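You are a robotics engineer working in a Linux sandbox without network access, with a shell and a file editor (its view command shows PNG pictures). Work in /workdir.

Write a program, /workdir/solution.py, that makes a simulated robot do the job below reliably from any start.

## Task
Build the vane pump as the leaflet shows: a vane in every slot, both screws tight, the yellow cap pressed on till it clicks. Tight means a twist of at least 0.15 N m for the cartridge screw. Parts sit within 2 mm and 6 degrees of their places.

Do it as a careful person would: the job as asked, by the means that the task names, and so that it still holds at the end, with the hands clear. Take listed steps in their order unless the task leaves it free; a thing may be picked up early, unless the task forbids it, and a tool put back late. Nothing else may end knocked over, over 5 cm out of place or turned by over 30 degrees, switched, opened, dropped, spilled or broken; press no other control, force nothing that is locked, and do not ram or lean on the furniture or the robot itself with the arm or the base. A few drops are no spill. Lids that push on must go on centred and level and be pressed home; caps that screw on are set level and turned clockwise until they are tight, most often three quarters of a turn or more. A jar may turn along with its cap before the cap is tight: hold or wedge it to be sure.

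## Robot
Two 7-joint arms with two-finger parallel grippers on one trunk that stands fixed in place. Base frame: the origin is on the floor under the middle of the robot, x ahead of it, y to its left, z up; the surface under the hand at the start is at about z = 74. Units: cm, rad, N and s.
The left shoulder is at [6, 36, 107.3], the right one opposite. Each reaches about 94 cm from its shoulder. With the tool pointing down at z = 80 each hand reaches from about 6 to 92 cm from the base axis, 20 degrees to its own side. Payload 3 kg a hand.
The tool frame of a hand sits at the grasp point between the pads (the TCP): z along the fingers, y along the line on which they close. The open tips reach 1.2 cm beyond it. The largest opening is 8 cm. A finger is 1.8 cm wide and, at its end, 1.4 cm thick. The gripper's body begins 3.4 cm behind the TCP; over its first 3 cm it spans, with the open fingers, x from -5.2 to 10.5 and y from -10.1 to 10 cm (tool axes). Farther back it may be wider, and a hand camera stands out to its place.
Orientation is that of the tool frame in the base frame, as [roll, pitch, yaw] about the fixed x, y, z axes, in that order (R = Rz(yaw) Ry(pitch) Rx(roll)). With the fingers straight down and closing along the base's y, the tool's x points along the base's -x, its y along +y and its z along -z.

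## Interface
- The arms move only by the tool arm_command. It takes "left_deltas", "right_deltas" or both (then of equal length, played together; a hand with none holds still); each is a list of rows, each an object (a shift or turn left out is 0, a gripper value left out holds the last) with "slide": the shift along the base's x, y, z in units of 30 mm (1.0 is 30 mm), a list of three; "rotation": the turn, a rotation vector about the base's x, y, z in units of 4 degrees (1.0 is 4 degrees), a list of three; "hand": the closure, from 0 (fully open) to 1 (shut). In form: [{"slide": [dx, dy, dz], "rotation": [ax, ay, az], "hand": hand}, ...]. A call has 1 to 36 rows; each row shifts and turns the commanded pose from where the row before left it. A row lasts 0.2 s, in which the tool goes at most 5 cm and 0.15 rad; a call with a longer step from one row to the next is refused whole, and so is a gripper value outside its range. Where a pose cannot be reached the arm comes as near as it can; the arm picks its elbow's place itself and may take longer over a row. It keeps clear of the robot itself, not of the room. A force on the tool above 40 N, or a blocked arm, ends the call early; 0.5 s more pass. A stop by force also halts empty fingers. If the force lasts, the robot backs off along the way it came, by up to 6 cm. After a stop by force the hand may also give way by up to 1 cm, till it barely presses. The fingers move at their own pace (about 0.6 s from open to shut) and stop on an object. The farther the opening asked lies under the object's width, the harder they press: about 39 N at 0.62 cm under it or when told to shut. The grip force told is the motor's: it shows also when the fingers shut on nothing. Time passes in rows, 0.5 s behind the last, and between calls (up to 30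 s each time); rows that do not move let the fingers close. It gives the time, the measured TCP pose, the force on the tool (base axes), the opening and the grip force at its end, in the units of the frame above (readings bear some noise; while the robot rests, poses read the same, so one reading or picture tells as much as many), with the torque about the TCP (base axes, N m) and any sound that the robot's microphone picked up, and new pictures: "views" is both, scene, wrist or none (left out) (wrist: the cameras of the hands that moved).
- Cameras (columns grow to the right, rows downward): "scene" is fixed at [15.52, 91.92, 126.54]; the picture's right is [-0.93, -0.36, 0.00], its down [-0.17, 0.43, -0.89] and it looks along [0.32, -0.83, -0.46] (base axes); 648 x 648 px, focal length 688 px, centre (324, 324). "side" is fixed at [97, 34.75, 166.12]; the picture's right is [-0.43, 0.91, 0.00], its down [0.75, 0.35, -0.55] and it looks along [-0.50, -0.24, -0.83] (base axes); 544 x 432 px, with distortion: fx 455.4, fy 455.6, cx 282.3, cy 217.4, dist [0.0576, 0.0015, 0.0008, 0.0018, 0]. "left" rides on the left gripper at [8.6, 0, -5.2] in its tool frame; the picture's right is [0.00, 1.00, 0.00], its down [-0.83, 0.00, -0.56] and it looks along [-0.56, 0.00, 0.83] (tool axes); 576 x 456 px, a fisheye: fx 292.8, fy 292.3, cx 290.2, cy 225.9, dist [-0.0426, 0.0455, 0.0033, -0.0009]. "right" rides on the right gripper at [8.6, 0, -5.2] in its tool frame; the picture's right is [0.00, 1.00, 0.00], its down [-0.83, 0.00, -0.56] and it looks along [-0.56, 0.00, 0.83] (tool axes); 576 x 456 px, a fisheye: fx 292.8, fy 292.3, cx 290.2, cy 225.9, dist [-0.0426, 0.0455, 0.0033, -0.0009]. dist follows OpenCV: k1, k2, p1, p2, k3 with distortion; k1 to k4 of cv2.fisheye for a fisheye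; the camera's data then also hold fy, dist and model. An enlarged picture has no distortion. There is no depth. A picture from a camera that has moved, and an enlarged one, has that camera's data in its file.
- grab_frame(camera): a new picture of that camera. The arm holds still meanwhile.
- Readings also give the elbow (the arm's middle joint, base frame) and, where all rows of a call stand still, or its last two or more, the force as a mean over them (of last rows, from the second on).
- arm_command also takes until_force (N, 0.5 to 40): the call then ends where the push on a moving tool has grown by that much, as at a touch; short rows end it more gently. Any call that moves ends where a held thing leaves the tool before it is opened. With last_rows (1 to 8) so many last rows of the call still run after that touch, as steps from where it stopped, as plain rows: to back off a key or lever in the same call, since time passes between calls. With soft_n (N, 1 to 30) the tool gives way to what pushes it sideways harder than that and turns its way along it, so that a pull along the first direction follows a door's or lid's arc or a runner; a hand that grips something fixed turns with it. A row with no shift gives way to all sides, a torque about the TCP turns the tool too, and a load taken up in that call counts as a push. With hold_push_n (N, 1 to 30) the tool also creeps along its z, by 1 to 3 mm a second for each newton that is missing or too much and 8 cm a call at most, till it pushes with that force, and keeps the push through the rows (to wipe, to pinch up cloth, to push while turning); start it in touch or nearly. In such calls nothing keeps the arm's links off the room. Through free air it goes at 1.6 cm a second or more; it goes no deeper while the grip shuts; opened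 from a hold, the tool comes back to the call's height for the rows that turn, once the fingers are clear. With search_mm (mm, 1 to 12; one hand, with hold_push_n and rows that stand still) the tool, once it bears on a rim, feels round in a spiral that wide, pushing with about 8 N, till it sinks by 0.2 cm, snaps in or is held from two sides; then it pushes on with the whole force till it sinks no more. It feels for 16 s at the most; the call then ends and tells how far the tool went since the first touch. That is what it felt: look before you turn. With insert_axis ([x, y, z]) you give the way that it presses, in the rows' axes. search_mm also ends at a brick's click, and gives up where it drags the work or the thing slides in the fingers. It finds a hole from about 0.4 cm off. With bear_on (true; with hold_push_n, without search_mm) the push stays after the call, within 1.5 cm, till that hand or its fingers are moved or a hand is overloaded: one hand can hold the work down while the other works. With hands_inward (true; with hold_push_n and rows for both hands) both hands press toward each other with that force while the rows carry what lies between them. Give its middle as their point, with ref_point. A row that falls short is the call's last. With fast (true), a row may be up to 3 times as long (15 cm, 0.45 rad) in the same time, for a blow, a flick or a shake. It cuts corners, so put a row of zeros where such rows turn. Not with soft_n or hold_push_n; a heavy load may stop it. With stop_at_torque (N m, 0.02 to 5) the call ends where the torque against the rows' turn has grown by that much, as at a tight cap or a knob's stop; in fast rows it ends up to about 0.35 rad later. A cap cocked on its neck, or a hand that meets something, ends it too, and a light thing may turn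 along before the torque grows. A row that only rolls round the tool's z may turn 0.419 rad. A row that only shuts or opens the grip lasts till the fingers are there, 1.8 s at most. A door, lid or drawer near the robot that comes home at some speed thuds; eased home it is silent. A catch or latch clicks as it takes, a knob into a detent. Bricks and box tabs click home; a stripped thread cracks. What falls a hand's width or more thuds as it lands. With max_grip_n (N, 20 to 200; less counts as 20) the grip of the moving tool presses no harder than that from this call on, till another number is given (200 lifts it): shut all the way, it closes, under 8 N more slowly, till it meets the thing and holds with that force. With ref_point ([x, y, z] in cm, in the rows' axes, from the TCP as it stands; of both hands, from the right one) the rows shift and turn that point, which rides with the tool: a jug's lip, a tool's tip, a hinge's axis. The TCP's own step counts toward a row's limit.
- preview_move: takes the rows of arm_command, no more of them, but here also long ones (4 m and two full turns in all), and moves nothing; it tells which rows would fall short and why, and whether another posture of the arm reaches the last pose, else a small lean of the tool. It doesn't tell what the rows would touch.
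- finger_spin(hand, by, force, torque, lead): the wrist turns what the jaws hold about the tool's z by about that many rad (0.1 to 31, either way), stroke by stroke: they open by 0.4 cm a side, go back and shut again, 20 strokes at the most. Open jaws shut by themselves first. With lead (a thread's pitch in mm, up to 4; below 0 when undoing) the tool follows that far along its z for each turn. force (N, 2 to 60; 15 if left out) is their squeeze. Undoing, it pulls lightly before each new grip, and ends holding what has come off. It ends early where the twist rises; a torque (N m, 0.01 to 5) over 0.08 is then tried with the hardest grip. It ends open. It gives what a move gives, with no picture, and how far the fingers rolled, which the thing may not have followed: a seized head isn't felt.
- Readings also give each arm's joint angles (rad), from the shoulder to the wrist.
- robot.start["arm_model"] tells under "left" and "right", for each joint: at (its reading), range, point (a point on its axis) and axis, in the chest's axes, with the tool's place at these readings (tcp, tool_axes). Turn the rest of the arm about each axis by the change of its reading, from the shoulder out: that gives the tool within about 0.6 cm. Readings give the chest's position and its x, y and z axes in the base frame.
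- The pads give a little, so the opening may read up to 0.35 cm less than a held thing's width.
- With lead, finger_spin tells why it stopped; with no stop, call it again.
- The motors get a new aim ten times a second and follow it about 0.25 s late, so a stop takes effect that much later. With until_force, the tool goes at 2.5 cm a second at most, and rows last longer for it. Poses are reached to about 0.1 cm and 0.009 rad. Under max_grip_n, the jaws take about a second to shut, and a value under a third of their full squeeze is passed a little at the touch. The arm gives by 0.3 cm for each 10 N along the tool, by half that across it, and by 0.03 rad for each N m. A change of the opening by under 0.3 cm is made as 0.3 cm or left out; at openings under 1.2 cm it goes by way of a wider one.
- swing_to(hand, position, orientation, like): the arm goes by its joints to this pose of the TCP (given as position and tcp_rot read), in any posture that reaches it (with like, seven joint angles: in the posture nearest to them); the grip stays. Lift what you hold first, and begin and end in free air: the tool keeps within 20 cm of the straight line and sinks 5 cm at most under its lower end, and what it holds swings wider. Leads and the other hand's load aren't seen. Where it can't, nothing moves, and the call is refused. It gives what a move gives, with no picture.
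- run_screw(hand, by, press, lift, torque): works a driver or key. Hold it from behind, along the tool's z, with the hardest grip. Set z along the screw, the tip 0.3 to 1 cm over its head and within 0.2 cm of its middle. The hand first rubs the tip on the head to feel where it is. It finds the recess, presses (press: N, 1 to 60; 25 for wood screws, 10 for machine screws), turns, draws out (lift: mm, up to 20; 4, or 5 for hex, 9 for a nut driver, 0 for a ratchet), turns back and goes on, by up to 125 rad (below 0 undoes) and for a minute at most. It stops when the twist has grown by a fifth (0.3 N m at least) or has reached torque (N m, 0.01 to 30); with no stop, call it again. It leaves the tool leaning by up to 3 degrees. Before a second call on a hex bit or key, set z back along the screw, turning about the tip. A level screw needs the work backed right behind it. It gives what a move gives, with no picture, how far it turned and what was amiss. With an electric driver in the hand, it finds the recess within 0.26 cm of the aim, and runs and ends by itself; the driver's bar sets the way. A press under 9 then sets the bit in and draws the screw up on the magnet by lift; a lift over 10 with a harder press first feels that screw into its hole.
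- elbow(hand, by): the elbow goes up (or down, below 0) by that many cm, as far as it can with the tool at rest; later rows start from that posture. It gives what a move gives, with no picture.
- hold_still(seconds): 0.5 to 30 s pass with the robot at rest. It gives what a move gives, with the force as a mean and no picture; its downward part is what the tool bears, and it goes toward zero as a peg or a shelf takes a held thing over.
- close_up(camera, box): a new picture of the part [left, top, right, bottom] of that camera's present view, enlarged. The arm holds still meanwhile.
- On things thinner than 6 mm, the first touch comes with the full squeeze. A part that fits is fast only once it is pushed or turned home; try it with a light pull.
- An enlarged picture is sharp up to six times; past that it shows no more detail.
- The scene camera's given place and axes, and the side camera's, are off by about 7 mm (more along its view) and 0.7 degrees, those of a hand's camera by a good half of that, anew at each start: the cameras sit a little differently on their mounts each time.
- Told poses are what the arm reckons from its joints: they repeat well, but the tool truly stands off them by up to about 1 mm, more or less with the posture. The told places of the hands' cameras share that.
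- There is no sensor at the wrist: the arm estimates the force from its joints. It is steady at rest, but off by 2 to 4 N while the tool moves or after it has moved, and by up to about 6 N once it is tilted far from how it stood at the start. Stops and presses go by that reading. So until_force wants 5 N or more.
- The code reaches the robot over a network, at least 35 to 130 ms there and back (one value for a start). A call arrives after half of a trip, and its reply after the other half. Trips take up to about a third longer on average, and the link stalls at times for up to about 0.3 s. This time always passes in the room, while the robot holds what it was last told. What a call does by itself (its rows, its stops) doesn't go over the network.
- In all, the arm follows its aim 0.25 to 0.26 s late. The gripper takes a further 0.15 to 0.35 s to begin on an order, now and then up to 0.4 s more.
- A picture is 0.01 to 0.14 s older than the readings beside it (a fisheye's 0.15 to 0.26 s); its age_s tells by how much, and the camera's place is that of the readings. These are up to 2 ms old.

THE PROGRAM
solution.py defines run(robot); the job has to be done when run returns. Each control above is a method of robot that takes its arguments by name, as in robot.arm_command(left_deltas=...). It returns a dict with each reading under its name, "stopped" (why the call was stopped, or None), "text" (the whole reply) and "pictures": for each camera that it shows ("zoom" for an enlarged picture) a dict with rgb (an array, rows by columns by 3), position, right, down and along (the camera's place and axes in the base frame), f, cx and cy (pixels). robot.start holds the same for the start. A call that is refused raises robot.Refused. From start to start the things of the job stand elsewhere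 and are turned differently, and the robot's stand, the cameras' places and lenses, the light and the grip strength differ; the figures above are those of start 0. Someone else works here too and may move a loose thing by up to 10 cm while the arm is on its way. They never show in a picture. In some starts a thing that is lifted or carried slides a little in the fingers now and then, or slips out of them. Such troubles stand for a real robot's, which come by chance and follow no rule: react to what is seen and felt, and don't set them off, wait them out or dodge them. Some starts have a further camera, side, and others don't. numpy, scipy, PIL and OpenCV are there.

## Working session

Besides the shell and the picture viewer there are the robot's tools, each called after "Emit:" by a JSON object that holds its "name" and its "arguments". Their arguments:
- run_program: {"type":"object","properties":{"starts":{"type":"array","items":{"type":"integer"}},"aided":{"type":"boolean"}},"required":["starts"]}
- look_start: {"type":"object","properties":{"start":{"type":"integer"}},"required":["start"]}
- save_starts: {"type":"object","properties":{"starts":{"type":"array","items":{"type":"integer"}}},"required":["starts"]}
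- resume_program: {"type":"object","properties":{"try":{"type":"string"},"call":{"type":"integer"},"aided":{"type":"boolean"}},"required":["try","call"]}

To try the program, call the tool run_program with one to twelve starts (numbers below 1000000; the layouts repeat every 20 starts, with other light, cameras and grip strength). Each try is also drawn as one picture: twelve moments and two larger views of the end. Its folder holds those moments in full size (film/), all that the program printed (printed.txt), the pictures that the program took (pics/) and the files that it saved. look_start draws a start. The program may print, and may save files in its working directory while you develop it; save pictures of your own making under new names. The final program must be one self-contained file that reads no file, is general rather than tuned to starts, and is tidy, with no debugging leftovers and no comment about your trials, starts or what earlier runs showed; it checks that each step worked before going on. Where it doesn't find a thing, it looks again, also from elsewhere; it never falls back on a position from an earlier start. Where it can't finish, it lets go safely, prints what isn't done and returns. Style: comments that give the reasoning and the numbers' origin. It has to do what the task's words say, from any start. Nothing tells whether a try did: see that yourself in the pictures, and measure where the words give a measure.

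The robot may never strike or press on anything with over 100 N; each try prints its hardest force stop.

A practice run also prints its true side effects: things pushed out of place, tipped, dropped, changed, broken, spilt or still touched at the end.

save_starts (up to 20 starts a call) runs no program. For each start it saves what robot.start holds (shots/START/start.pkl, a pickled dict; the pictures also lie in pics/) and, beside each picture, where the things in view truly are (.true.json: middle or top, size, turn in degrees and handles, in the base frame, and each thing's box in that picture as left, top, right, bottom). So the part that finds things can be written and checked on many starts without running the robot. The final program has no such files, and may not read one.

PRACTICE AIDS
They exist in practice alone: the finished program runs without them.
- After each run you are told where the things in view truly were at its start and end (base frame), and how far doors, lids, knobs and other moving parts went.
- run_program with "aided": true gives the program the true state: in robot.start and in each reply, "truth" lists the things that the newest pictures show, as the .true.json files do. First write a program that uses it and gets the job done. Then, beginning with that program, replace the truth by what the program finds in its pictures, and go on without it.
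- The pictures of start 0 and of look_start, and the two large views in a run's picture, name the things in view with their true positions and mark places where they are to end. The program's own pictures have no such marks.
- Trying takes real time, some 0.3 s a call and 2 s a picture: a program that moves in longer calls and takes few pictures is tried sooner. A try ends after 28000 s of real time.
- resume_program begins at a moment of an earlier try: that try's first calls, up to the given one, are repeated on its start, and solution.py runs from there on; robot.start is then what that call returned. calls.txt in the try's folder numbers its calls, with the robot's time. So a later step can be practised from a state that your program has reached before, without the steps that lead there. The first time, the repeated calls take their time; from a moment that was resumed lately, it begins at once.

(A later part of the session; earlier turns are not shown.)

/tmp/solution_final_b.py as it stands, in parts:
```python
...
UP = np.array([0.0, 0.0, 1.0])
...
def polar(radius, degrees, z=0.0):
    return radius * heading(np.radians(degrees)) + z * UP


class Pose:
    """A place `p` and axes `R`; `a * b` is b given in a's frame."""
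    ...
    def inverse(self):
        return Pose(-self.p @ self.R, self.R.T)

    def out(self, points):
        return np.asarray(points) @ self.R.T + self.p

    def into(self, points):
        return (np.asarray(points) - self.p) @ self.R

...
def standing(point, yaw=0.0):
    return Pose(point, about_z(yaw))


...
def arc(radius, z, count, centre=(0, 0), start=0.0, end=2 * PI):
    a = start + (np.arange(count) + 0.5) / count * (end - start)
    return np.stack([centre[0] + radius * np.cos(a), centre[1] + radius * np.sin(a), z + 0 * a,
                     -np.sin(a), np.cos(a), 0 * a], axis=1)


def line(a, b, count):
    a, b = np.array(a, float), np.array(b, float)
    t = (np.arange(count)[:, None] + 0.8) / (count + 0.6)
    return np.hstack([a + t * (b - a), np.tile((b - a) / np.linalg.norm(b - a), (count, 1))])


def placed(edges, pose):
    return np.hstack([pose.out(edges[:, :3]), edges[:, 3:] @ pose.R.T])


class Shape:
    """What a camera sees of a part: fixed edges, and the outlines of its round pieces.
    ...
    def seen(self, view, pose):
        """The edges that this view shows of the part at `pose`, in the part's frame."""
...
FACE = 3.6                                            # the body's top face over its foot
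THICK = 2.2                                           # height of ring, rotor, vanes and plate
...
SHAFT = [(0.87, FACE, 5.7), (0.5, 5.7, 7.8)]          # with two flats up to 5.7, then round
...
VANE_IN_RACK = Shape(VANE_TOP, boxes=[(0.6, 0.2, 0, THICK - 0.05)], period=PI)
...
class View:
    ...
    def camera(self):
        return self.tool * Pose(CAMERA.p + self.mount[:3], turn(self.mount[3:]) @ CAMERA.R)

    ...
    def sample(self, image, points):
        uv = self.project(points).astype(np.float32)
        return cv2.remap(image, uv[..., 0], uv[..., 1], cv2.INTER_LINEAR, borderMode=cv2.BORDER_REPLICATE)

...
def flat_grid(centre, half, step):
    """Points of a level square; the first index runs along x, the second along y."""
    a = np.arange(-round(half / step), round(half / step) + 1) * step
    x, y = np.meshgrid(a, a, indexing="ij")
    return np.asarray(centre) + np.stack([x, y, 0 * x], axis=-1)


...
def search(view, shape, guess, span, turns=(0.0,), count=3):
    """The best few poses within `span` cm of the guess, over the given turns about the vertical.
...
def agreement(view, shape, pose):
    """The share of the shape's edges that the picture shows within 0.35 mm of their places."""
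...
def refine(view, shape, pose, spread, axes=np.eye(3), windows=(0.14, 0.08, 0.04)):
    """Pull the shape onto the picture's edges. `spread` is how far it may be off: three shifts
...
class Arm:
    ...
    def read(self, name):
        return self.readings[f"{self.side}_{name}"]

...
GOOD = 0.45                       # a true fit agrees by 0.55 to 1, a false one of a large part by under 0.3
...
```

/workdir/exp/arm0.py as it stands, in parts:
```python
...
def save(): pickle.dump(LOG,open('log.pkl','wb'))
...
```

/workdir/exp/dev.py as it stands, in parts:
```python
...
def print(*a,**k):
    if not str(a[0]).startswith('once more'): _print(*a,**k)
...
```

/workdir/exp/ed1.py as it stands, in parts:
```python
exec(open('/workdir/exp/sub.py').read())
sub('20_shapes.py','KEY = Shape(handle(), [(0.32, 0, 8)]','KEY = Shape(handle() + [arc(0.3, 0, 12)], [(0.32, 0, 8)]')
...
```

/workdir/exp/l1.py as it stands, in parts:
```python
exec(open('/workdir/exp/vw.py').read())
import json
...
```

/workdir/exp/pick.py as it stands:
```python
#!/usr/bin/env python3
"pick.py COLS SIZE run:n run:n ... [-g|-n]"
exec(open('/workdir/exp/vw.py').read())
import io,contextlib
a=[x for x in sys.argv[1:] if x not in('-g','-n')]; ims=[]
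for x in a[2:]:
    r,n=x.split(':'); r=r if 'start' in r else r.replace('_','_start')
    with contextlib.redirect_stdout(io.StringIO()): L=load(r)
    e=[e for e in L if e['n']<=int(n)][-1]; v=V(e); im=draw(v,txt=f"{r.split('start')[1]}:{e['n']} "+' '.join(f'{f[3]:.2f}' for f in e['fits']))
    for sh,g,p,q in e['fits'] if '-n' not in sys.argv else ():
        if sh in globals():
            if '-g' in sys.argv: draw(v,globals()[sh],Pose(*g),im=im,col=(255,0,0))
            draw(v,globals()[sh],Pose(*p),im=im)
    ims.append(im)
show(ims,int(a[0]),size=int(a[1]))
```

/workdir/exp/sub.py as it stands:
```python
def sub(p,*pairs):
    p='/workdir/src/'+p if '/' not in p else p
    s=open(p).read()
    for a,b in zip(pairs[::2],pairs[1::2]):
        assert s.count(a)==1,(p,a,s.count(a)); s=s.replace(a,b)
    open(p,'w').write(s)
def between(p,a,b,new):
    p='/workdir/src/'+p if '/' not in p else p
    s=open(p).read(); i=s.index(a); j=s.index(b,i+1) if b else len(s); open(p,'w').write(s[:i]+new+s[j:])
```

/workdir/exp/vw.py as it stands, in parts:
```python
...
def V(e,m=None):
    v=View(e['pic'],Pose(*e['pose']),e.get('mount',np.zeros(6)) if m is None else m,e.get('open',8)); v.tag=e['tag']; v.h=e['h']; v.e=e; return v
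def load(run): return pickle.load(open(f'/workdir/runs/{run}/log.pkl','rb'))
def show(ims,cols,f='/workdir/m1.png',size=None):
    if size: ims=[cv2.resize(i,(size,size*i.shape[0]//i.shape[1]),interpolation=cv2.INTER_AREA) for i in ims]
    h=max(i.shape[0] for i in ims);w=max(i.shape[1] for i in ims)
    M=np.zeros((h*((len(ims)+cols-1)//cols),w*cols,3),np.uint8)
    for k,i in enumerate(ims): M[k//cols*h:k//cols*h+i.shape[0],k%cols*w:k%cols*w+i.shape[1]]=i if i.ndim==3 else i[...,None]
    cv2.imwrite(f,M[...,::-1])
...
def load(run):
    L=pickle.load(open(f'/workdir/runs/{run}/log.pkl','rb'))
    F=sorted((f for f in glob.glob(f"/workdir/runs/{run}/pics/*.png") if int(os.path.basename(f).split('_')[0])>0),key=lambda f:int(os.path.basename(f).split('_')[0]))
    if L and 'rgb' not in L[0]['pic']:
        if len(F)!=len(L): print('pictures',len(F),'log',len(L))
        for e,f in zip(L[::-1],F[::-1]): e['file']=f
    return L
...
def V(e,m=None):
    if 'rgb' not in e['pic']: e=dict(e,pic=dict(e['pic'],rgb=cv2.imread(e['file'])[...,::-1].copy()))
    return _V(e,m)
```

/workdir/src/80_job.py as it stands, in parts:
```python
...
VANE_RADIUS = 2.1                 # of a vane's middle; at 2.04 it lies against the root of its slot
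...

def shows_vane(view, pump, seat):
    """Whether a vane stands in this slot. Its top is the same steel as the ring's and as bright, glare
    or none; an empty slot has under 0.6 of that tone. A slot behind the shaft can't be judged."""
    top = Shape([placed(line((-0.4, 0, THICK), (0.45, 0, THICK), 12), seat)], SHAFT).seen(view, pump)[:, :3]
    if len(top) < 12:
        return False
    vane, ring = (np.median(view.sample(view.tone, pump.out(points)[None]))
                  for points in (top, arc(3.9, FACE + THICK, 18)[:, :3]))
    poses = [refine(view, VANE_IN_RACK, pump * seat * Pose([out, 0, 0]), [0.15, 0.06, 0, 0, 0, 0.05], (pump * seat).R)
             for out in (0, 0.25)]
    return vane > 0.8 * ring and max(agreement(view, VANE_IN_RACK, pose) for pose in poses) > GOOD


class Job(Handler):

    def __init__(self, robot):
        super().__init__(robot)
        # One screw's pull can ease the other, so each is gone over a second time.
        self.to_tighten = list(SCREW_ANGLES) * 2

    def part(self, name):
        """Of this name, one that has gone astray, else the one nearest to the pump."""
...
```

```bash
cd /workdir; for r in 03[0-9] 040; do for d in runs/${r}_*; do [ -f $d/out.txt ] && echo -n "$(basename $d):$(grep -c 'seated vane True' $d/out.txt)/$(grep -c 'seated vane False' $d/out.txt) "; done; done; echo; sed -n 505,560p runs/044_start2/out.txt | cut -c1-170
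```

```text
030_start27:10/0 030_start28:0/0 030_start29:10/0 030_start30:0/0 030_start32:10/0 030_start33:10/0 031_start0:0/0 031_start1:0/0 032_start1:0/0 033_start34:10/0 033_start35:10/2 033_start36:10/0 033_start37:10/0 033_start38:10/0 033_start39:10/0 033_start40:10/0 033_start41:10/0 033_start42:10/0 033_start43:10/0 033_start44:10/0 033_start45:10/0 034_start21:0/0 034_start26:0/0 034_start27:0/0 034_start28:0/0 034_start32:0/0 034_start38:0/0 035_start21:0/0 035_start26:0/0 035_start27:0/0 035_start28:0/0 035_start32:0/0 035_start38:0/0 036_start46:10/0 036_start47:10/0 036_start48:10/0 036_start49:10/0 036_start50:10/0 036_start51:10/0 036_start52:10/0 036_start53:10/0 036_start54:10/0 036_start61:10/0 036_start68:10/0 036_start72:10/0 037_start43:0/0 037_start47:0/0 037_start52:0/0 038_start43:0/0 038_start46:0/0 038_start52:0/0 039_start0:0/0 039_start10:1/0 039_start13:1/0 039_start15:1/0 039_start16:1/0 039_start17:1/0 039_start2:1/0 039_start3:1/0 039_start5:1/0 039_start6:1/0 039_start7:0/0 039_start9:1/0 040_start0:0/0 040_start1:0/0 040_start11:0/0 040_start13:0/0 040_start14:0/0 040_start18:0/0 040_start19:0/0 040_start2:0/0 040_start3:0/0 040_start4:0/0 040_start7:0/0 040_start9:0/0 
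[452]  locate#449 VANE_IN_RACK [55.    0.43 78.5 ] y-145.5 l0.0 d=[ 0.52 -0.05  0.  ] q=0.57
[452]  locate#449 VANE_IN_RACK [54.99  0.44 78.65] y-145.5 l0.0 d=[ 0.52 -0.05  0.  ] q=0.62
[452]  locate#449 VANE_IN_RACK [54.98  0.44 78.8 ] y-145.5 l0.0 d=[ 0.51 -0.04  0.  ] q=0.77
[452]  locate#449 VANE_IN_RACK [54.97  0.44 78.95] y-146.7 l0.0 d=[ 0.5  -0.05  0.  ] q=0.79
[452]  locate#449 VANE_IN_RACK [54.97  0.44 79.1 ] y-145.3 l0.0 d=[ 0.49 -0.05  0.  ] q=0.89
[452]  locate#449 VANE_IN_RACK [54.95  0.45 79.25] y-145.7 l0.0 d=[ 0.48 -0.04  0.  ] q=0.86
[452]  locate#449 VANE_IN_RACK [54.91  0.44 79.4 ] y-145.4 l0.0 d=[ 0.44 -0.05  0.  ] q=0.82
[452]  locate#449 VANE_IN_RACK [54.9   0.45 79.55] y-145.5 l0.0 d=[ 0.43 -0.04  0.  ] q=0.95
[452]  locate#449 VANE_IN_RACK [54.89  0.46 79.7 ] y-145.7 l0.0 d=[ 0.42 -0.03  0.  ] q=0.93
[452]  locate#449 VANE_IN_RACK [54.87  0.46 79.85] y-145.5 l0.0 d=[ 0.4  -0.03  0.  ] q=0.96
[452]  locate#449 VANE_IN_RACK [54.86  0.46 80.  ] y-145.4 l0.0 d=[ 0.38 -0.02  0.  ] q=1.00
[452]  locate#449 VANE_IN_RACK [54.83  0.46 80.15] y-145.4 l0.0 d=[ 0.36 -0.02  0.  ] q=0.95
[452]  lodged vane [-0.32  0.25  2.25] y0.5 l0.0
[453]    l arm_ n3  t=731.1 p=[54.3   0.55 84.99] e=[-0.17  0.06 -0.01] r=[3 4 1] F=[-0.8, -0.7, 1.1] Tz=0.02 o=0.0 g=16.3
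[454]    l arm_ n1  t=731.9 p=[54.32  0.59 84.96] e=[-0.15  0.1  -0.04] r=[3 3 2] F=[-0.6, -1.0, 0.3] Tz=0.03 o=0.0 g=16.4
[455]    l arm_ n22 {'until_force': 16} t=734.7 p=[54.31  0.47 83.3 ] e=[-0.16 -0.02  3.8 ] r=[-3 -7  1] F=[1.2, -1.6, 0.9] Tz=0.17 o=0.0 g=16.0 STOP stopped in row 11 (l
[456]    l arm_ n2  t=735.6 p=[54.41  0.63 84.94] e=[-0.06  0.14 -0.06] r=[ 3 14  1] F=[0.3, -2.0, -2.0] Tz=-0.09 o=0.0 g=15.8
[457]    l arm_ n3  t=736.8 p=[54.96  2.61 87.45] e=[-0.04  0.06 -0.05] r=[ 2 12  1] F=[-0.2, -1.3, 0.0] Tz=-0.08 o=0.0 g=15.7
[459]  locate#459 PUMP_WITH_ROTOR [56.16  1.64 74.05] y-145.9 l0.3 d=[-0.06 -0.02  0.05] q=0.67
[460]    l arm_ n8  t=740.2 p=[55.89  3.23 87.44] e=[-0.01  0.13 -0.06] r=[14  4  0] F=[0.0, -1.5, 0.3] Tz=-0.15 o=0.0 g=16.2
[462]  locate#462 PUMP_WITH_ROTOR [56.22  1.68 74.03] y-146.0 l0.3 d=[0.07 0.07 0.03] q=0.72
[462]  seated vane True
[463]    l arm_ n3  t=742.6 p=[55.96  3.28 87.45] e=[ 0.01  0.14 -0.05] r=[12  4  0] F=[0.3, -1.6, 0.3] Tz=-0.1 o=0.0 g=15.6
[465]  locate#465 PUMP_WITH_ROTOR [56.22  1.66 74.03] y-146.0 l0.2 d=[0.02 0.   0.03] q=0.71
[465]  seated vane True
[465] === step 6 vane sim 743.6 real 845
[465]  take vane exactly left cost 2.2 yaw -1.57 tilt 0.00 w 0.35
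[466]    l arm_ n7  t=746.2 p=[46.96 21.86 83.58] e=[-0.04  0.08 -0.02] r=[7 1 3] F=[0.2, -0.9, 0.8] Tz=-0.02 o=1.59 g=0.1
[468]  locate#468 VANE_IN_RACK [47.   21.74 74.5 ] y89.8 l0.0 d=[-0.   -0.04  0.  ] q=0.86
[469]    l arm_ n1  t=748.3 p=[46.96 21.81 80.58] e=[-0.04  0.07 -0.02] r=[7 1 5] F=[0.2, -0.8, -0.5] Tz=0.02 o=1.59 g=0.0
[470]    l arm_ n7 {'until_force': 8} t=750.2 p=[46.99 21.8  77.03] e=[-0.01  0.06 -0.07] r=[7 1 5] F=[0.9, -1.1, 0.2] Tz=0.07 o=1.59 g=0.1
[471]    l arm_ n1  t=751.0 p=[46.96 21.82 77.14] e=[-0.04  0.08  0.04] r=[7 1 5] F=[0.8, -0.8, -0.4] Tz=-0.1 o=1.59 g=0.1
[472]    l arm_ n1  t=751.8 p=[47.02 21.74 77.13] e=[ 0.02 -0.    0.03] r=[ 0  6 -4] F=[0.4, -0.7, -0.8] Tz=-0.13 o=1.59 g=0.0
[473]    l arm_ n1  t=752.9 p=[47.01 21.74 77.14] e=[ 0.01 -0.    0.04] r=[-5 -2 -4] F=[0.2, -0.7, -0.6] Tz=-0.15 o=0.33 g=22.5
[474]    l arm_ n4 {'until_force': 25} t=755.1 p=[47.   21.76 81.06] e=[ 0.    0.02 -0.04] r=[-5  0 -4] F=[0.7, -0.4, -0.9] Tz=-0.07 o=0.33 g=21.5
[475]    l arm_ n8  t=757.3 p=[55.19 -1.26 87.1 ] e=[ 0.03  0.02 -0.03] r=[-1  2 -3] F=[0.6, 0.5, -0.7] Tz=-0.14 o=0.33 g=21.8
[477]  locate#477 PUMP_WITH_ROTOR [56.27  1.79 74.35] y-146.0 l0.3 d=[0.06 0.15 0.35] q=0.57
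[478]  height#478 VANE rise=-0.05 q=0.97
[479]    l arm_ n3  t=760.0 p=[55.53 -0.24 87.19] e=[-0.03 -0.02  0.06] r=[-2 -3  0] F=[1.3, 0.1, -1.5] Tz=-0.12 o=0.33 g=22.5
[480]    l arm_ n9 {'until_force': 8} t=762.3 p=[55.75 -0.3  82.82] e=[ 0.04 -0.1  -0.01] r=[-1  3 -3] F=[0.7, -0.2, -0.7] Tz=0.09 o=0.33 g=22.1
[481]    l arm_ n5 {'until_force': 7} t=763.7 p=[55.8  -0.3  82.48] e=[ 0.09 -0.1   0.85] r=[ 0  4 -3] F=[0.8, -0.9, -0.4] Tz=-0.05 o=0.33 g=22.2 STOP stopped in row 4 (l
[481] DROP vane [0.15 0.01 0.  ] -0.1 high 2.25
[482]    l arm_ n1  t=764.5 p=[55.79 -0.15 82.45] e=[-0.04  0.07 -0.03] r=[0 0 0] F=[0.6, -1.9, -1.2] Tz=0.02 o=0.33 g=22.4
[483]    l arm_ n1  t=765.6 p=[55.79 -0.16 82.45] e=[-0.04  0.06 -0.03] r=[0 0 0] F=[0.6, -2.1, -0.8] Tz=0.03 o=1.23 g=0.1
[484]    l arm_ n5  t=767.2 p=[55.87 -0.13 88.42] e=[ 0.02  0.1  -0.06] r=[0 0 0] F=[-0.2, -1.6, -1.5] Tz=-0.16 o=1.23 g=0.0
[485]    l arm_ n3  t=768.4 p=[56.94  3.21 87.5 ] e=[0.02 0.1  0.  ] r=[-2  2  0] F=[-0.3, -2.0, -1.2] Tz=0.09 o=1.23 g=0.1
[487]  locate#487 PUMP_WITH_ROTOR [56.23  1.67 74.03] y-145.9 l0.2 d=[-0.03 -0.09  0.03] q=0.77
[488]    l arm_ n7  t=771.5 p=[55.93  3.27 87.5 ] e=[-0.03  0.13  0.  ] r=[ 3 -3  1] F=[0.1, -0.5, -1.7] Tz=-0.16 o=1.23 g=0.1
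[490]  locate#490 PUMP_WITH_ROTOR [56.23  1.67 74.04] y-146.0 l0.2 d=[0.02 0.01 0.04] q=0.72
[490]  seated vane True
[490] === step 15 plate sim 772.6 real 882
[491]    l arm_ n6  t=774.7 p=[ 55.9    3.22 110.99] e=[-0.06  0.08 -0.01] r=[ 3 -3  0] F=[0.3, -1.4, -1.1] Tz=-0.19 o=1.23 g=0.1
[492]    l arm_ n19  t=779.0 p=[ 31.92  62.06 110.93] e=[-0.08  0.06 -0.07] r=[ 4 -2  2] F=[1.1, -2.4, -0.4] Tz=-0.01 o=1.23 g=0.0
[493]    r arm_ n18  t=783.2 p=[ 52.36 -15.82  84.56] e=[-0.1  -0.01 -0.03] r=[-2  1  6] F=[0.4, -1.7, -0.6] Tz=-0.03 o=1.23 g=0.1
[495]  locate#495 PLATE [ 47.19 -18.1   74.  ] y121.9 l0.0 d=[-0.07 -0.02  0.  ] q=0.75
[495]   guess#495 plate racked=False mid=[ 47.19 -18.1   75.1 ] lean=0 q=0.00 cover=0.94
```

```bash
cd /workdir; cat > exp/v1.py <<'E'
exec(open('/workdir/exp/vw.py').read())
import re,io,contextlib
D=[]
for run in sorted(glob.glob('/workdir/runs/03[369]_*'))+sorted(glob.glob('/workdir/runs/044_*')):
    run=os.path.basename(run)
    try:
        with contextlib.redirect_stdout(io.StringIO()): L=load(run)
    except Exception as e: continue
    step=0; by={e['n']:e for e in L}; pend=[]
    for t in open(f'/workdir/runs/{run}/out.txt'):
        m=re.search(r'=== step (\d+)',t)
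        if m: step=int(m.group(1))
        m=re.match(r'\[(\d+)\]  seated vane True',t)
        if m:
            n=int(m.group(1)); e=by[n]; f=[f for f in e['fits'] if f[0]=='PUMP_WITH_ROTOR'][0]
            good=not run.startswith('044') or (run[9:],n) in (('7',239),('13',391))
            D.append(dict(run=run,n=n,e=e,pump=f[2],k=step-5,good=good))
pickle.dump(D,open('/tmp/vd.pkl','wb')); print(len(D),sum(d['good'] for d in D))
print([(d['run'],d['n']) for d in D if not d['good']])
E
timeout 280 python3 exp/v1.py
cat > exp/v2.py <<'E'
exec(open('/workdir/exp/vw.py').read())
D=pickle.load(open('/tmp/vd.pkl','rb'))
cv2.setNumThreads(1)
# rectified top views of the slot
C=[]
for d in D:
    v=V(d['e']); pump=Pose(*d['pump']); a=36*d['k']; seat=standing(polar(VANE_RADIUS,a,FACE),np.radians(a))
    g=(pump*seat).out(flat_grid(THICK*UP,1.4,0.025)); C.append(v.sample(v.rgb,g))
    d['eye']=(pump*seat).into(v.camera().p)
pickle.dump((D,C),open('/tmp/vc.pkl','wb'))
E
timeout 280 python3 exp/v2.py; python3 - <<'E'
exec(open('/workdir/exp/vw.py').read())
D,C=pickle.load(open('/tmp/vc.pkl','rb'))
ims=[cv2.putText(c.copy(),str(i),(2,12),0,.45,(255,255,0) if d['good'] else (255,0,0),1) for i,(d,c) in enumerate(zip(D,C))]
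show(ims,18)
E
```

```text
273 252
[('044_start0', 218), ('044_start0', 240), ('044_start10', 220), ('044_start10', 245), ('044_start13', 427), ('044_start13', 433), ('044_start15', 533), ('044_start15', 562), ('044_start16', 290), ('044_start16', 387), ('044_start18', 321), ('044_start18', 387), ('044_start18', 390), ('044_start2', 462), ('044_start2', 465), ('044_start2', 490), ('044_start5', 300), ('044_start5', 321), ('044_start7', 287), ('044_start9', 303), ('044_start9', 330)]
```

View /workdir/m1.png

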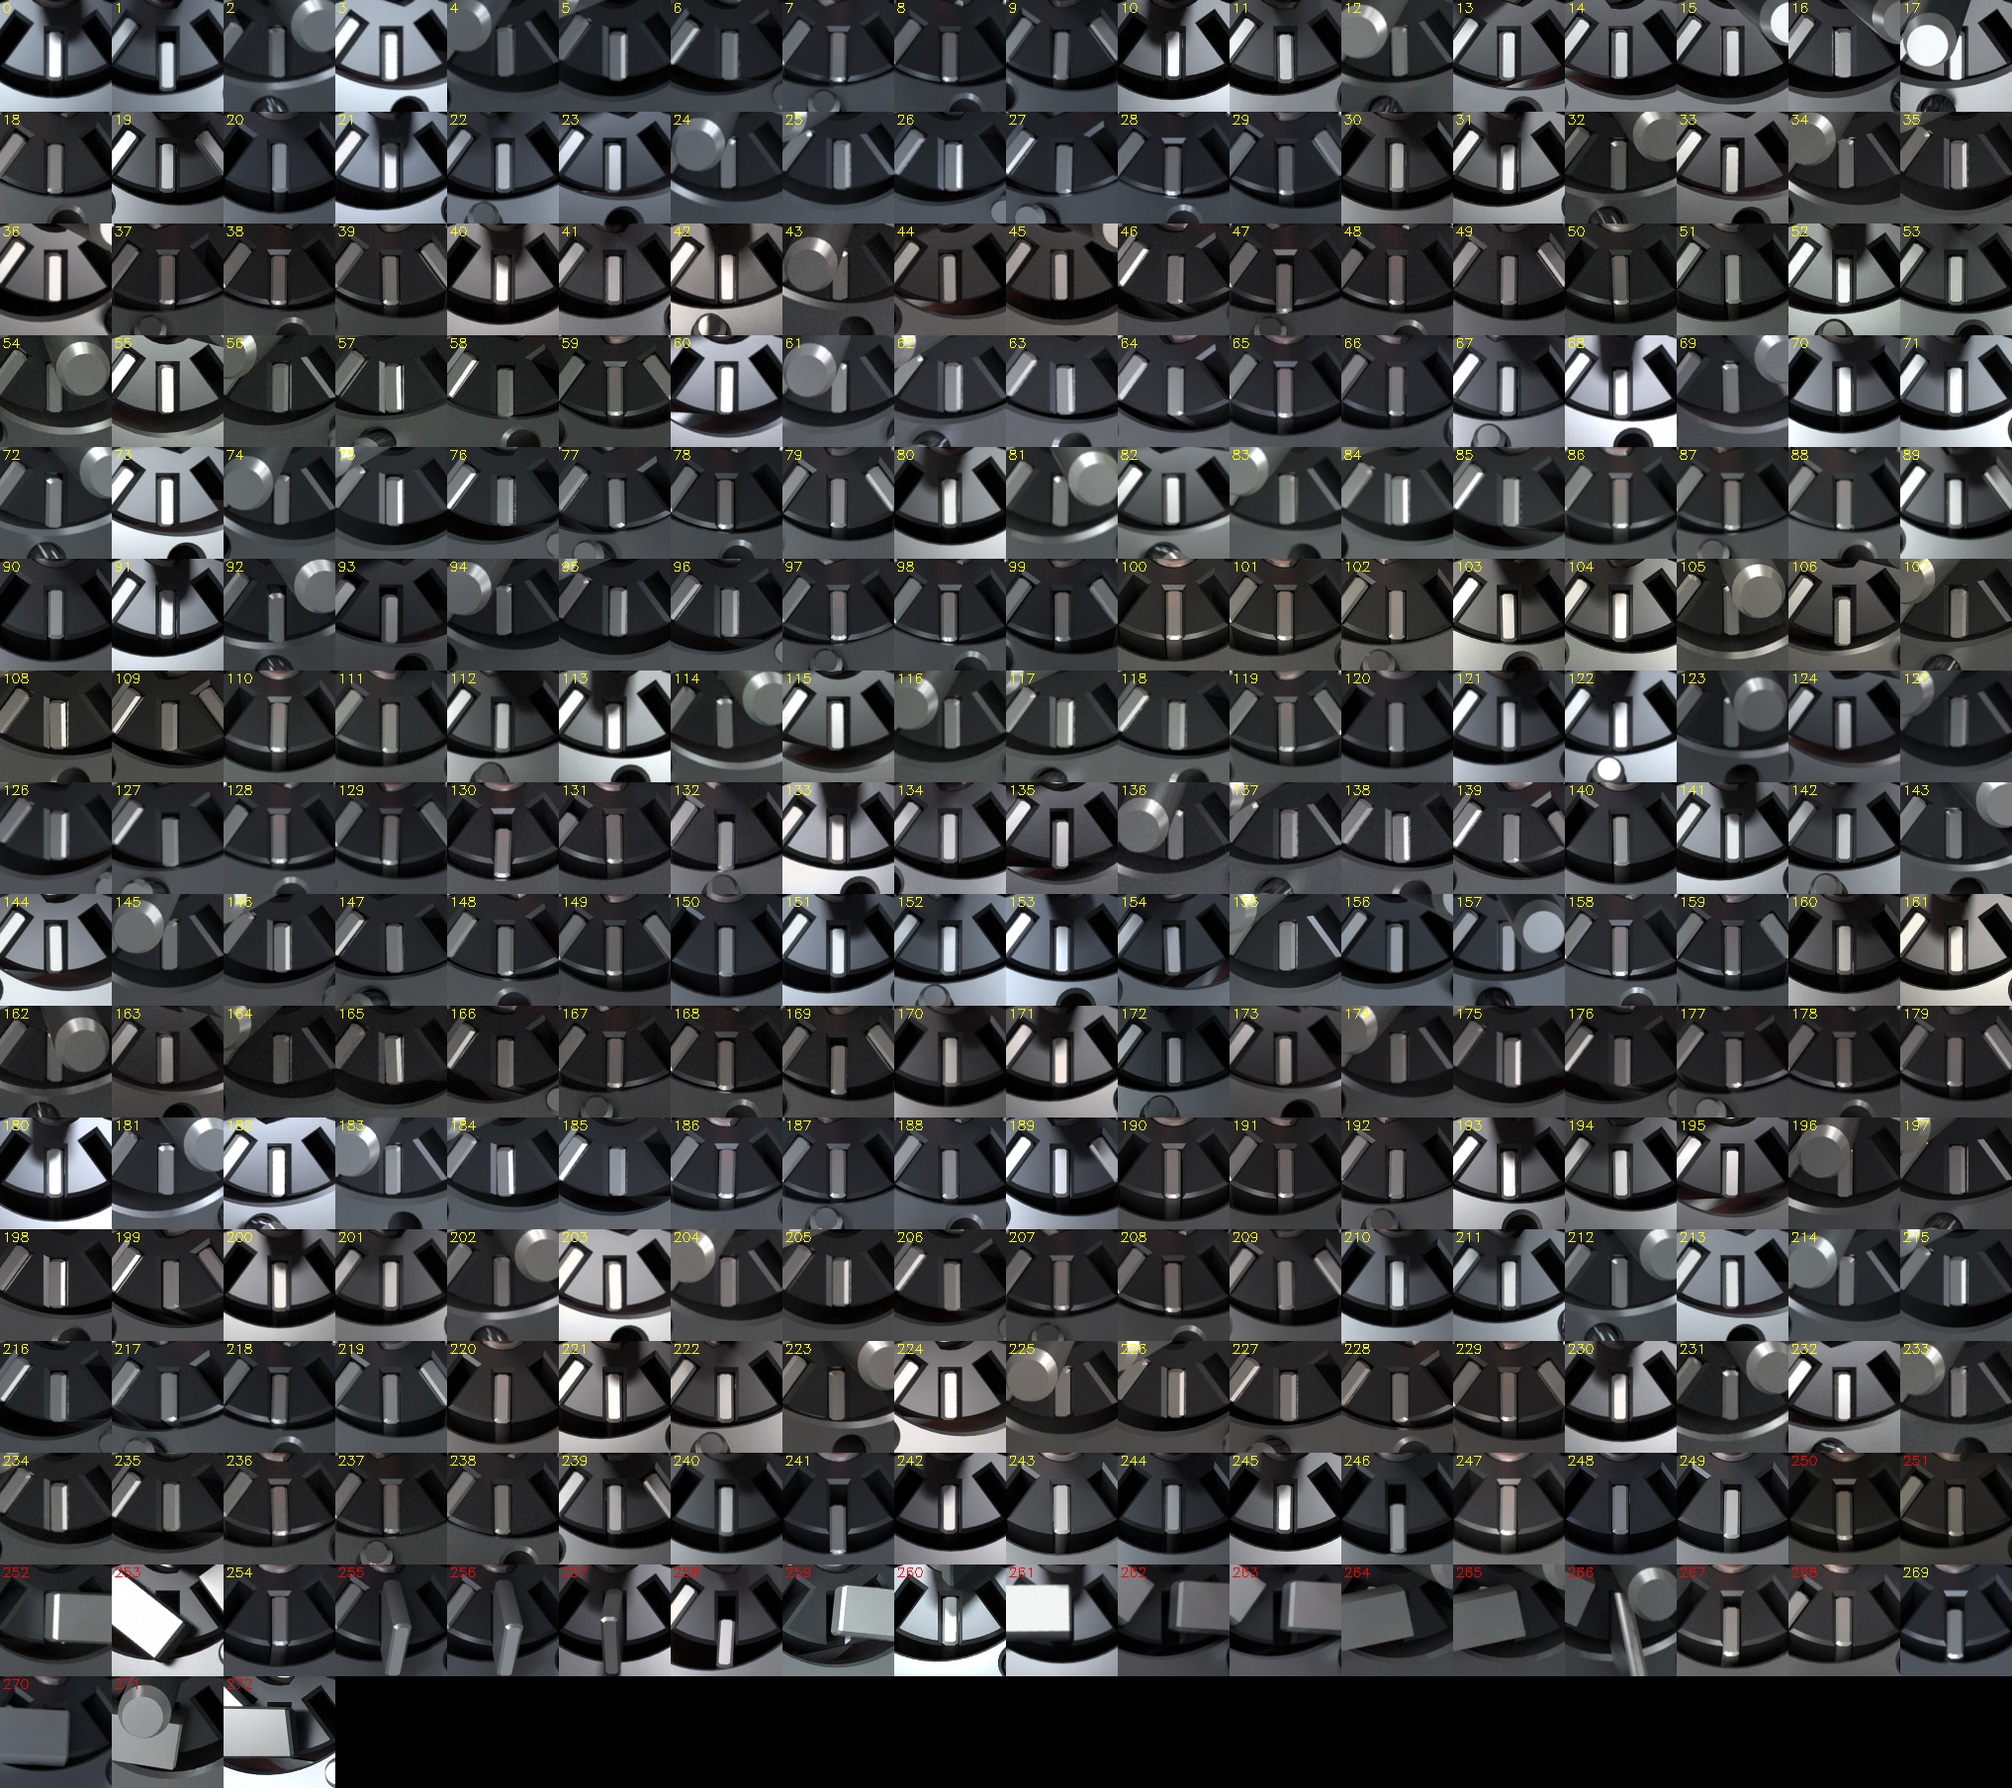

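```bash
cd /workdir; cat > exp/v3.py <<'E'
exec(open('/workdir/exp/vw.py').read())
D,C=pickle.load(open('/tmp/vc.pkl','rb'))
cv2.setNumThreads(1)
R=[]
for i,d in enumerate(D):
    view=V(d['e']); pump=Pose(*d['pump']); a=36*d['k']; seat=standing(polar(VANE_RADIUS,a,FACE),np.radians(a))
    def tone(points): return view.sample(view.tone,(pump*seat).out(points)[None])[0].mean(axis=-1)
    poses = [refine(view, VANE_IN_RACK, pump * seat * Pose([out, 0, 0]), [0.15, 0.06, 0, 0, 0, 0.05], (pump * seat).R) for out in (0, 0.25)]
    q,pose=max(((agreement(view,VANE_IN_RACK,p),p) for p in poses),key=lambda t:t[0]); rel=(pump*seat).inverse()*pose
    prof={y:np.median(tone(line((-0.4,y,THICK),(0.45,y,THICK),12)[:,:3])) for y in np.round(np.arange(-.6,.61,.05),2)}
    v=prof[0.0]
    l=min(prof[y] for y in prof if -.46<y<-.14)/v; r=min(prof[y] for y in prof if .14<y<.46)/v
    l2=prof[-.5]/v; r2=prof[.5]/v
    hid=len(Shape([placed(np.vstack([line((-0.4,y,THICK),(0.45,y,THICK),12) for y in (-.45,.45)]),seat)],SHAFT).seen(view,pump))
    R.append((i,d['good'],q,rel.p[0],rel.p[1],l,r,l2,r2,hid))
R=np.array(R,float); np.save('/tmp/vr.npy',R)
g=R[R[:,1]>0]
for j,n in enumerate('q x y l r l2 r2 hid'.split(),2): print(n,np.percentile(g[:,j],[0,1,3,10,50,90,97,99,100]))
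print(R[R[:,1]==0])
print(g[(g[:,2]<.62)|(g[:,5:7].max(axis=1)>.8)|(g[:,7:9].max(axis=1)>.9)])
E
timeout 400 python3 exp/v3.py; timeout 100 python3 exp/pick.py 2 500 044_15:533 044_15:562 -n
```

```text
q [0.607 0.628 0.685 0.786 0.929 0.993 1.    1.    1.   ]
x [-0.061 -0.059 -0.056 -0.043 -0.017  0.034  0.161  0.262  0.327]
y [-0.047 -0.025 -0.024 -0.019 -0.001  0.024  0.032  0.038  0.053]
l [0.303 0.373 0.405 0.441 0.528 0.605 0.611 0.627 0.864]
r [0.264 0.304 0.347 0.377 0.534 0.608 0.614 0.618 0.909]
l2 [0.561 0.575 0.58  0.592 0.612 0.769 0.851 0.967 1.   ]
r2 [0.557 0.558 0.568 0.583 0.607 0.743 0.827 0.934 1.013]
hid [16. 18. 19. 24. 24. 24. 24. 24. 24.]
[[250.      0.      0.929   0.127  -0.005   0.497   0.496   0.608   0.576  24.   ]
 [251.      0.      0.839   0.024  -0.002   0.477   0.576   0.61    0.604  24.   ]
 [252.      0.      0.893  -0.077  -0.083   0.465   0.682   0.515   0.681  24.   ]
 [253.      0.      0.574  -0.07    0.07    1.001   0.418   1.002   0.453  24.   ]
 [255.      0.      0.459   0.324  -0.099   0.492   0.918   0.702   0.611  24.   ]
 [256.      0.      0.466   0.323  -0.099   0.503   0.907   0.712   0.614  24.   ]
 [257.      0.      0.456  -0.105   0.009   0.857   0.418   0.982   1.16   24.   ]
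 [258.      0.      0.6    -0.053   0.007   0.397   0.367   0.745   0.66   24.   ]
 [259.      0.      0.655   0.07   -0.022   0.246   1.155   0.731   1.154  24.   ]
 [260.      0.      0.982  -0.021   0.006   0.47    0.606   0.905   0.891  24.   ]
 [261.      0.      0.482  -0.115   0.04    0.999   0.406   0.999   0.737  24.   ]
 [262.      0.      0.562   0.045   0.025   0.352   1.329   0.854   1.323  24.   ]
 [263.      0.      0.541   0.055  -0.071   0.356   1.319   0.854   1.316  24.   ]
 [264.      0.      0.607  -0.111   0.164   0.996   0.581   0.996   0.576  24.   ]
 [265.      0.      0.607  -0.112   0.17    0.997   0.569   0.995   0.569  24.   ]
 [266.      0.      0.502   0.019  -0.029   0.372   0.719   0.474   0.549  22.   ]
 [267.      0.      0.875   0.231  -0.03    0.567   0.395   0.636   0.62   24.   ]
 [268.      0.      0.875  -0.01   -0.012   0.553   0.541   0.625   0.629  24.   ]
 [270.      0.      0.638   0.013   0.139   1.      0.522   1.005   0.557  24.   ]
 [271.      0.      0.533   0.38    0.036   0.995   0.443   0.997   0.484  18.   ]
 [272.      0.      0.589   0.002   0.056   1.008   0.308   1.023   0.275  24.   ]]
[[ 17.      1.      0.786   0.036  -0.004   0.619   0.411   1.      0.761  18.   ]
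 [ 43.      1.      0.632  -0.039   0.02    0.864   0.549   0.976   0.605  18.   ]
 [ 54.      1.      0.811  -0.034  -0.015   0.571   0.502   0.598   0.931  19.   ]
 [ 68.      1.      0.964   0.033   0.017   0.46    0.568   0.854   0.901  24.   ]
 [105.      1.      0.769  -0.051  -0.      0.458   0.55    0.596   0.937  19.   ]
 [123.      1.      0.781  -0.037  -0.008   0.573   0.578   0.573   0.944  19.   ]
 [136.      1.      0.732  -0.019   0.027   0.597   0.566   0.985   0.618  16.   ]
 [162.      1.      0.638  -0.056  -0.005   0.505   0.909   0.598   1.013  18.   ]
 [180.      1.      0.982  -0.04   -0.021   0.561   0.416   0.822   0.921  24.   ]
 [196.      1.      0.643   0.03   -0.007   0.749   0.457   0.959   0.588  18.   ]
 [235.      1.      0.607  -0.028  -0.01    0.546   0.6     0.598   0.602  24.   ]]
```

View /workdir/m1.png

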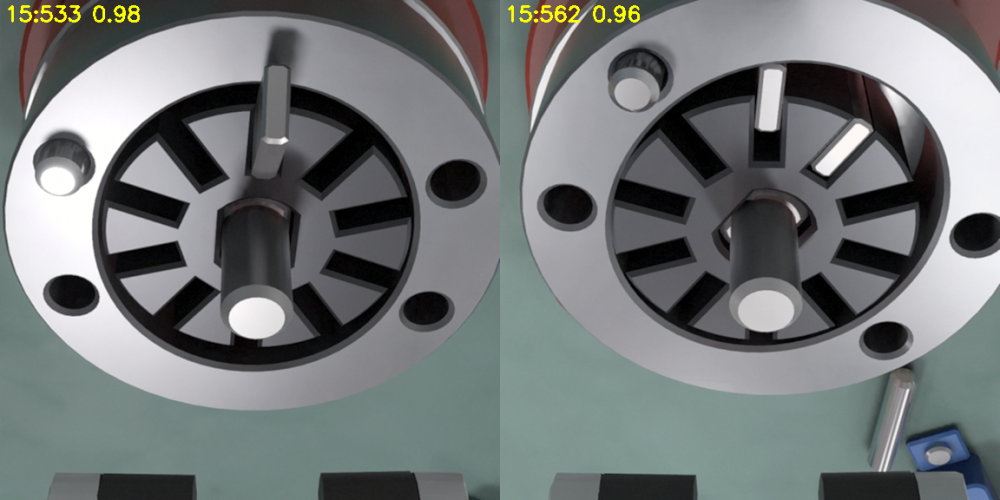

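```bash
cd /workdir; cp -r src /tmp/src_c; cat > /tmp/e1.py <<'E'
exec(open('/workdir/exp/sub.py').read())
s=open('/workdir/src/80_job.py').read()
a=s.index('def shows_vane'); b=s.index('class Job(Handler)')
new='''def shows_vane(view, pump, seat):
    """Whether a vane stands in this slot. Its top is the same steel as the ring's and as bright, glare
    or none. An empty slot has under 0.65 of that tone, and so has the gap on each side of a vane,
    which one that lies on the rotor would cover. A slot behind the shaft can't be judged."""
    slot, across = pump * seat, np.arange(-8, 9) * 0.05
    poses = [refine(view, VANE_IN_RACK, slot * Pose([out, 0, 0]), [0.15, 0.06, 0, 0, 0, 0.05], slot.R)
             for out in (0, 0.25, 0.5)]           # it may have slid out as far as the ring
    pose = max(poses, key=lambda pose: agreement(view, VANE_IN_RACK, pose))
    strips = [placed(line((-0.4, y, THICK), (0.4, y, THICK), 12), pump.inverse() * pose) for y in across]
    if len(Shape(strips, SHAFT).seen(view, pump)) < 12 * len(strips):
        return False
    *tones, ring = (np.median(view.sample(view.tone, pump.out(points[:, :3])[None]))
                    for points in strips + [arc(3.9, FACE + THICK, 18)])
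    left, vane, right = min(tones[:5]), min(tones[6:11]), min(tones[12:])
    shows_vane.last=(left/vane,right/vane,vane/ring,agreement(view, VANE_IN_RACK, pose),slot.into(pose.p)[0])
    return vane > max(0.8 * ring, left / 0.75, right / 0.75) and agreement(view, VANE_IN_RACK, pose) > 0.55


'''
open('/workdir/src/80_job.py','w').write(s[:a]+new+s[b:])
E
python3 /tmp/e1.py; cat > exp/v4.py <<'E'
exec(open('/workdir/exp/vw.py').read())
D,C=pickle.load(open('/tmp/vc.pkl','rb'))
cv2.setNumThreads(1)
R=[]; half=int(sys.argv[1])
for i,d in list(enumerate(D))[half::2]:
    view=V(d['e']); pump=Pose(*d['pump'])
    good=d['good'] or i in (250,251,258,260,267,268)
    for k in (d['k'],d['k']+1):
        if k>d['k'] and (k>9 or not good): continue
        a=36*k; seat=standing(polar(VANE_RADIUS,a,FACE),np.radians(a))
        shows_vane.last=(np.nan,)*5; r=shows_vane(view,pump,seat)
        R.append((i,(1 if good else 0) if k==d['k'] else -1,r,*shows_vane.last))
np.save(f'/tmp/vr{half}.npy',np.array(R,float))
E
(timeout 400 python3 exp/v4.py 0 & timeout 400 python3 exp/v4.py 1; wait); cat > exp/v5.py <<'E'
import numpy as np
np.set_printoptions(precision=2,suppress=True,linewidth=170)
R=np.vstack([np.load(f'/tmp/vr{h}.npy') for h in (0,1)]); R=R[np.argsort(R[:,0],kind='stable')]
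g=R[R[:,1]==1]; print('true',len(g),'accepted',g[:,2].sum(),'hidden',np.isnan(g[:,3]).sum())
for j,n in enumerate('l r v/ring q x'.split(),3): print(n,np.nanpercentile(g[:,j],[0,1,3,10,50,90,97,99,100]))
print(g[(g[:,2]==0)&~np.isnan(g[:,3])])
print(R[R[:,1]==0]); e=R[R[:,1]==-1]; print('empty',len(e),e[:,2].sum(),np.nanmax(e[:,5]))
E
python3 exp/v5.py
```

```text
true 258 accepted 239.0 hidden 16
l [0.35 0.38 0.41 0.44 0.52 0.61 0.65 0.71 0.8 ]
r [0.35 0.36 0.37 0.42 0.54 0.61 0.66 0.74 0.8 ]
v/ring [0.94 0.99 1.08 1.14 1.23 1.36 1.44 1.45 1.54]
q [0.61 0.71 0.75 0.8  0.93 0.99 1.   1.   1.  ]
x [-0.06 -0.06 -0.05 -0.04 -0.02  0.04  0.22  0.4   0.54]
[[ 25.     1.     0.     0.78   0.8    0.94   0.71  -0.03]
 [ 95.     1.     0.     0.72   0.77   0.96   0.8   -0.04]
 [235.     1.     0.     0.8    0.8    0.95   0.61  -0.03]]
[[252.     0.     0.     0.77   1.11   1.08   0.89  -0.08]
 [253.     0.     0.     1.05   0.51   1.54   0.57  -0.07]
 [255.     0.     0.     0.52   1.38   0.94   0.46   0.32]
 [256.     0.     0.     0.53   1.38   0.94   0.47   0.32]
 [257.     0.     0.     1.01   0.49   0.71   0.46  -0.11]
 [259.     0.     0.     0.25   1.16   1.     0.66   0.07]
 [261.     0.     0.     1.01   0.42   1.24   0.48  -0.12]
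 [262.     0.     0.     0.36   1.35   0.82   0.56   0.04]
 [263.     0.     0.     1.01   3.41   0.33   0.54   0.06]
 [264.     0.     0.     1.     0.57   1.12   0.61  -0.11]
 [265.     0.     0.     1.     0.56   1.12   0.61  -0.11]
 [266.     0.     0.     0.63   1.56   0.67   0.5    0.02]
 [270.     0.     0.     1.     0.51   1.19   0.64   0.01]
 [271.     0.     0.     1.01   0.38   1.2    0.62   0.44]
 [272.     0.     0.     1.01   0.29   1.13   0.59   0.  ]]
empty 234 0.0 0.5846723914146423
```

```bash
cd /workdir; python3 - <<'E'
exec(open('/workdir/exp/sub.py').read())
sub('80_job.py' if False else '/workdir/src/80_job.py',
'''    shows_vane.last=(left/vane,right/vane,vane/ring,agreement(view, VANE_IN_RACK, pose),slot.into(pose.p)[0])
    return vane > max(0.8 * ring, left / 0.75, right / 0.75) and agreement(view, VANE_IN_RACK, pose) > 0.55
''','''    return vane > 0.8 * ring and max(left, right) < 0.88 * vane and agreement(view, VANE_IN_RACK, pose) > GOOD
''',
'''    or none. An empty slot has under 0.65 of that tone, and so has the gap on each side of a vane,
    which one that lies on the rotor would cover. A slot behind the shaft can't be judged."""''',
'''    or none; an empty slot has under 0.6 of that tone. The gaps on its two sides have 0.8 at most, but
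    a vane that has stayed on top of the rotor covers one. A slot behind the shaft can't be judged."""''')
E
cat exp/sub.py; sed -n 20,42p src/80_job.py; grep -n "=== step 15" -A70 runs/044_start5/out.txt | grep -v " arm_ " | cut -c1-140 | head -60
```

```text
def sub(p,*pairs):
    p='/workdir/src/'+p if '/' not in p else p
    s=open(p).read()
    for a,b in zip(pairs[::2],pairs[1::2]):
        assert s.count(a)==1,(p,a,s.count(a)); s=s.replace(a,b)
    open(p,'w').write(s)
def between(p,a,b,new):
    p='/workdir/src/'+p if '/' not in p else p
    s=open(p).read(); i=s.index(a); j=s.index(b,i+1) if b else len(s); open(p,'w').write(s[:i]+new+s[j:])
VANE_RADIUS = 2.1                 # of a vane's middle; at 2.04 it lies against the root of its slot
TRIES = 15                        # for each step


def shows_vane(view, pump, seat):
    """Whether a vane stands in this slot. Its top is the same steel as the ring's and as bright, glare
    or none; an empty slot has under 0.6 of that tone. The gaps on its two sides have 0.8 at most, but
    a vane that has stayed on top of the rotor covers one. A slot behind the shaft can't be judged."""
    slot, across = pump * seat, np.arange(-8, 9) * 0.05
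    poses = [refine(view, VANE_IN_RACK, slot * Pose([out, 0, 0]), [0.15, 0.06, 0, 0, 0, 0.05], slot.R)
             for out in (0, 0.25, 0.5)]           # it may have slid out as far as the ring
    pose = max(poses, key=lambda pose: agreement(view, VANE_IN_RACK, pose))
    strips = [placed(line((-0.4, y, THICK), (0.4, y, THICK), 12), pump.inverse() * pose) for y in across]
    if len(Shape(strips, SHAFT).seen(view, pump)) < 12 * len(strips):
        return False
    *tones, ring = (np.median(view.sample(view.tone, pump.out(points[:, :3])[None]))
                    for points in strips + [arc(3.9, FACE + THICK, 18)])
    left, vane, right = min(tones[:5]), min(tones[6:11]), min(tones[12:])
    return vane > 0.8 * ring and max(left, right) < 0.88 * vane and agreement(view, VANE_IN_RACK, pose) > GOOD


class Job(Handler):

361:[321] === step 15 plate sim 497.8 real 617
365-[326]  locate#326 PLATE [ 76.04 -22.22  74.  ] y96.6 l0.0 d=[ 0.12 -0.24  0.  ] q=0.80
366-[326]   guess#326 plate racked=False mid=[ 76.04 -22.22  75.1 ] lean=0 q=0.00 cover=0.94
368-[329]  locate#329 PLATE [ 76.08 -22.17  74.  ] y96.7 l0.0 d=[0.04 0.05 0.  ] q=0.90
369-[329]  found plate exactly  [ 76.04 -22.22  74.  ] y96.6 l0.0
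370-[329]  take plate exactly right cost 0.9 yaw 0.43 tilt 0.00 w 4.18
372-[332]  locate#332 PLATE [ 76.05 -22.19  74.  ] y96.8 l0.0 d=[0.02 0.03 0.  ] q=0.89
380-[341]  height#341 PLATE rise=0.00 q=0.60
383-[345]  locate#345 PUMP_WITH_RING [60.27  1.09 73.99] y100.4 l0.1 d=[ 0.03  0.13 -0.01] q=0.72
384-[346]  height#346 PLATE rise=0.00 q=0.78
388-[349] DROP plate [0.16 0.2  0.  ] -0.01 high 0.51
392-[354]  locate#354 PUMP_WITH_PLATE [60.02  1.33 74.21] y98.0 l3.7 d=[-0.25  0.23  0.21] q=0.93
394-[357]  locate#357 PUMP_WITH_PLATE [59.94  1.34 74.23] y98.0 l3.8 d=[-0.51  0.01  0.23] q=0.94
396-[360]  locate#360 PUMP_WITH_PLATE [60.02  1.29 74.23] y98.1 l3.8 d=[-0.35 -0.06  0.23] q=0.93
398-[363]  locate#363 PUMP_WITH_PLATE [59.84  1.27 74.25] y98.1 l3.9 d=[-0.63 -0.01  0.25] q=0.88
399-[363]  seated plate False
400-[363] TROUBLE the plate doesn't show in its seat
404-[368]  locate#368 PUMP_WITH_PLATE [59.99  1.25 74.24] y97.6 l3.6 d=[-0.3  -0.07  0.24] q=0.93
406-[371]  locate#371 PUMP_WITH_PLATE [59.87  1.15 74.29] y97.5 l4.2 d=[-0.53 -0.1   0.29] q=0.78
408-[374]  locate#374 PUMP_WITH_PLATE [60.02  1.22 74.24] y97.6 l3.5 d=[-0.32  0.08  0.24] q=0.97
410-[377]  locate#377 PUMP_WITH_PLATE [60.27  0.78 73.83] y97.7 l2.2 d=[-0.16 -0.45 -0.17] q=0.36
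411-[377]  seated plate False
414-[383]  locate#380 PLATE [60.28  1.14 80.1 ] y97.3 l0.0 d=[-0.15 -0.09  0.  ] q=0.46
415-[383]  locate#380 PLATE [60.34  1.15 80.25] y97.7 l0.0 d=[-0.09 -0.08  0.  ] q=0.47
416-[383]  locate#380 PLATE [60.36  1.14 80.4 ] y97.4 l0.0 d=[-0.07 -0.09  0.  ] q=0.37
417-[383]  locate#380 PLATE [60.39  1.21 80.55] y98.5 l0.0 d=[-0.04 -0.02  0.  ] q=0.36
418-[383]  locate#380 PLATE [60.41  1.25 80.7 ] y98.0 l0.0 d=[-0.01  0.02  0.  ] q=0.29
419-[383]  lodged plate None
421-[386]  locate#386 PLATE [60.32  1.21 79.8 ] y97.8 l0.0 d=[0.05 0.11 0.  ] q=0.43
422-[386]   guess#386 plate racked=False mid=[60.32  1.21 80.9 ] lean=0 q=0.00 cover=0.91
423-[386]  strays#386 []
425-[389]  strays#389 []
429-[394]  locate#394 PLATE [ 75.12 -20.47  74.  ] y117.6 l0.0 d=[-0.94  1.72  0.  ] q=0.00
430-[394]   guess#394 plate racked=False mid=[ 75.12 -20.47  75.1 ] lean=0 q=0.00 cover=0.00
431-[394]  strays#394 []
```

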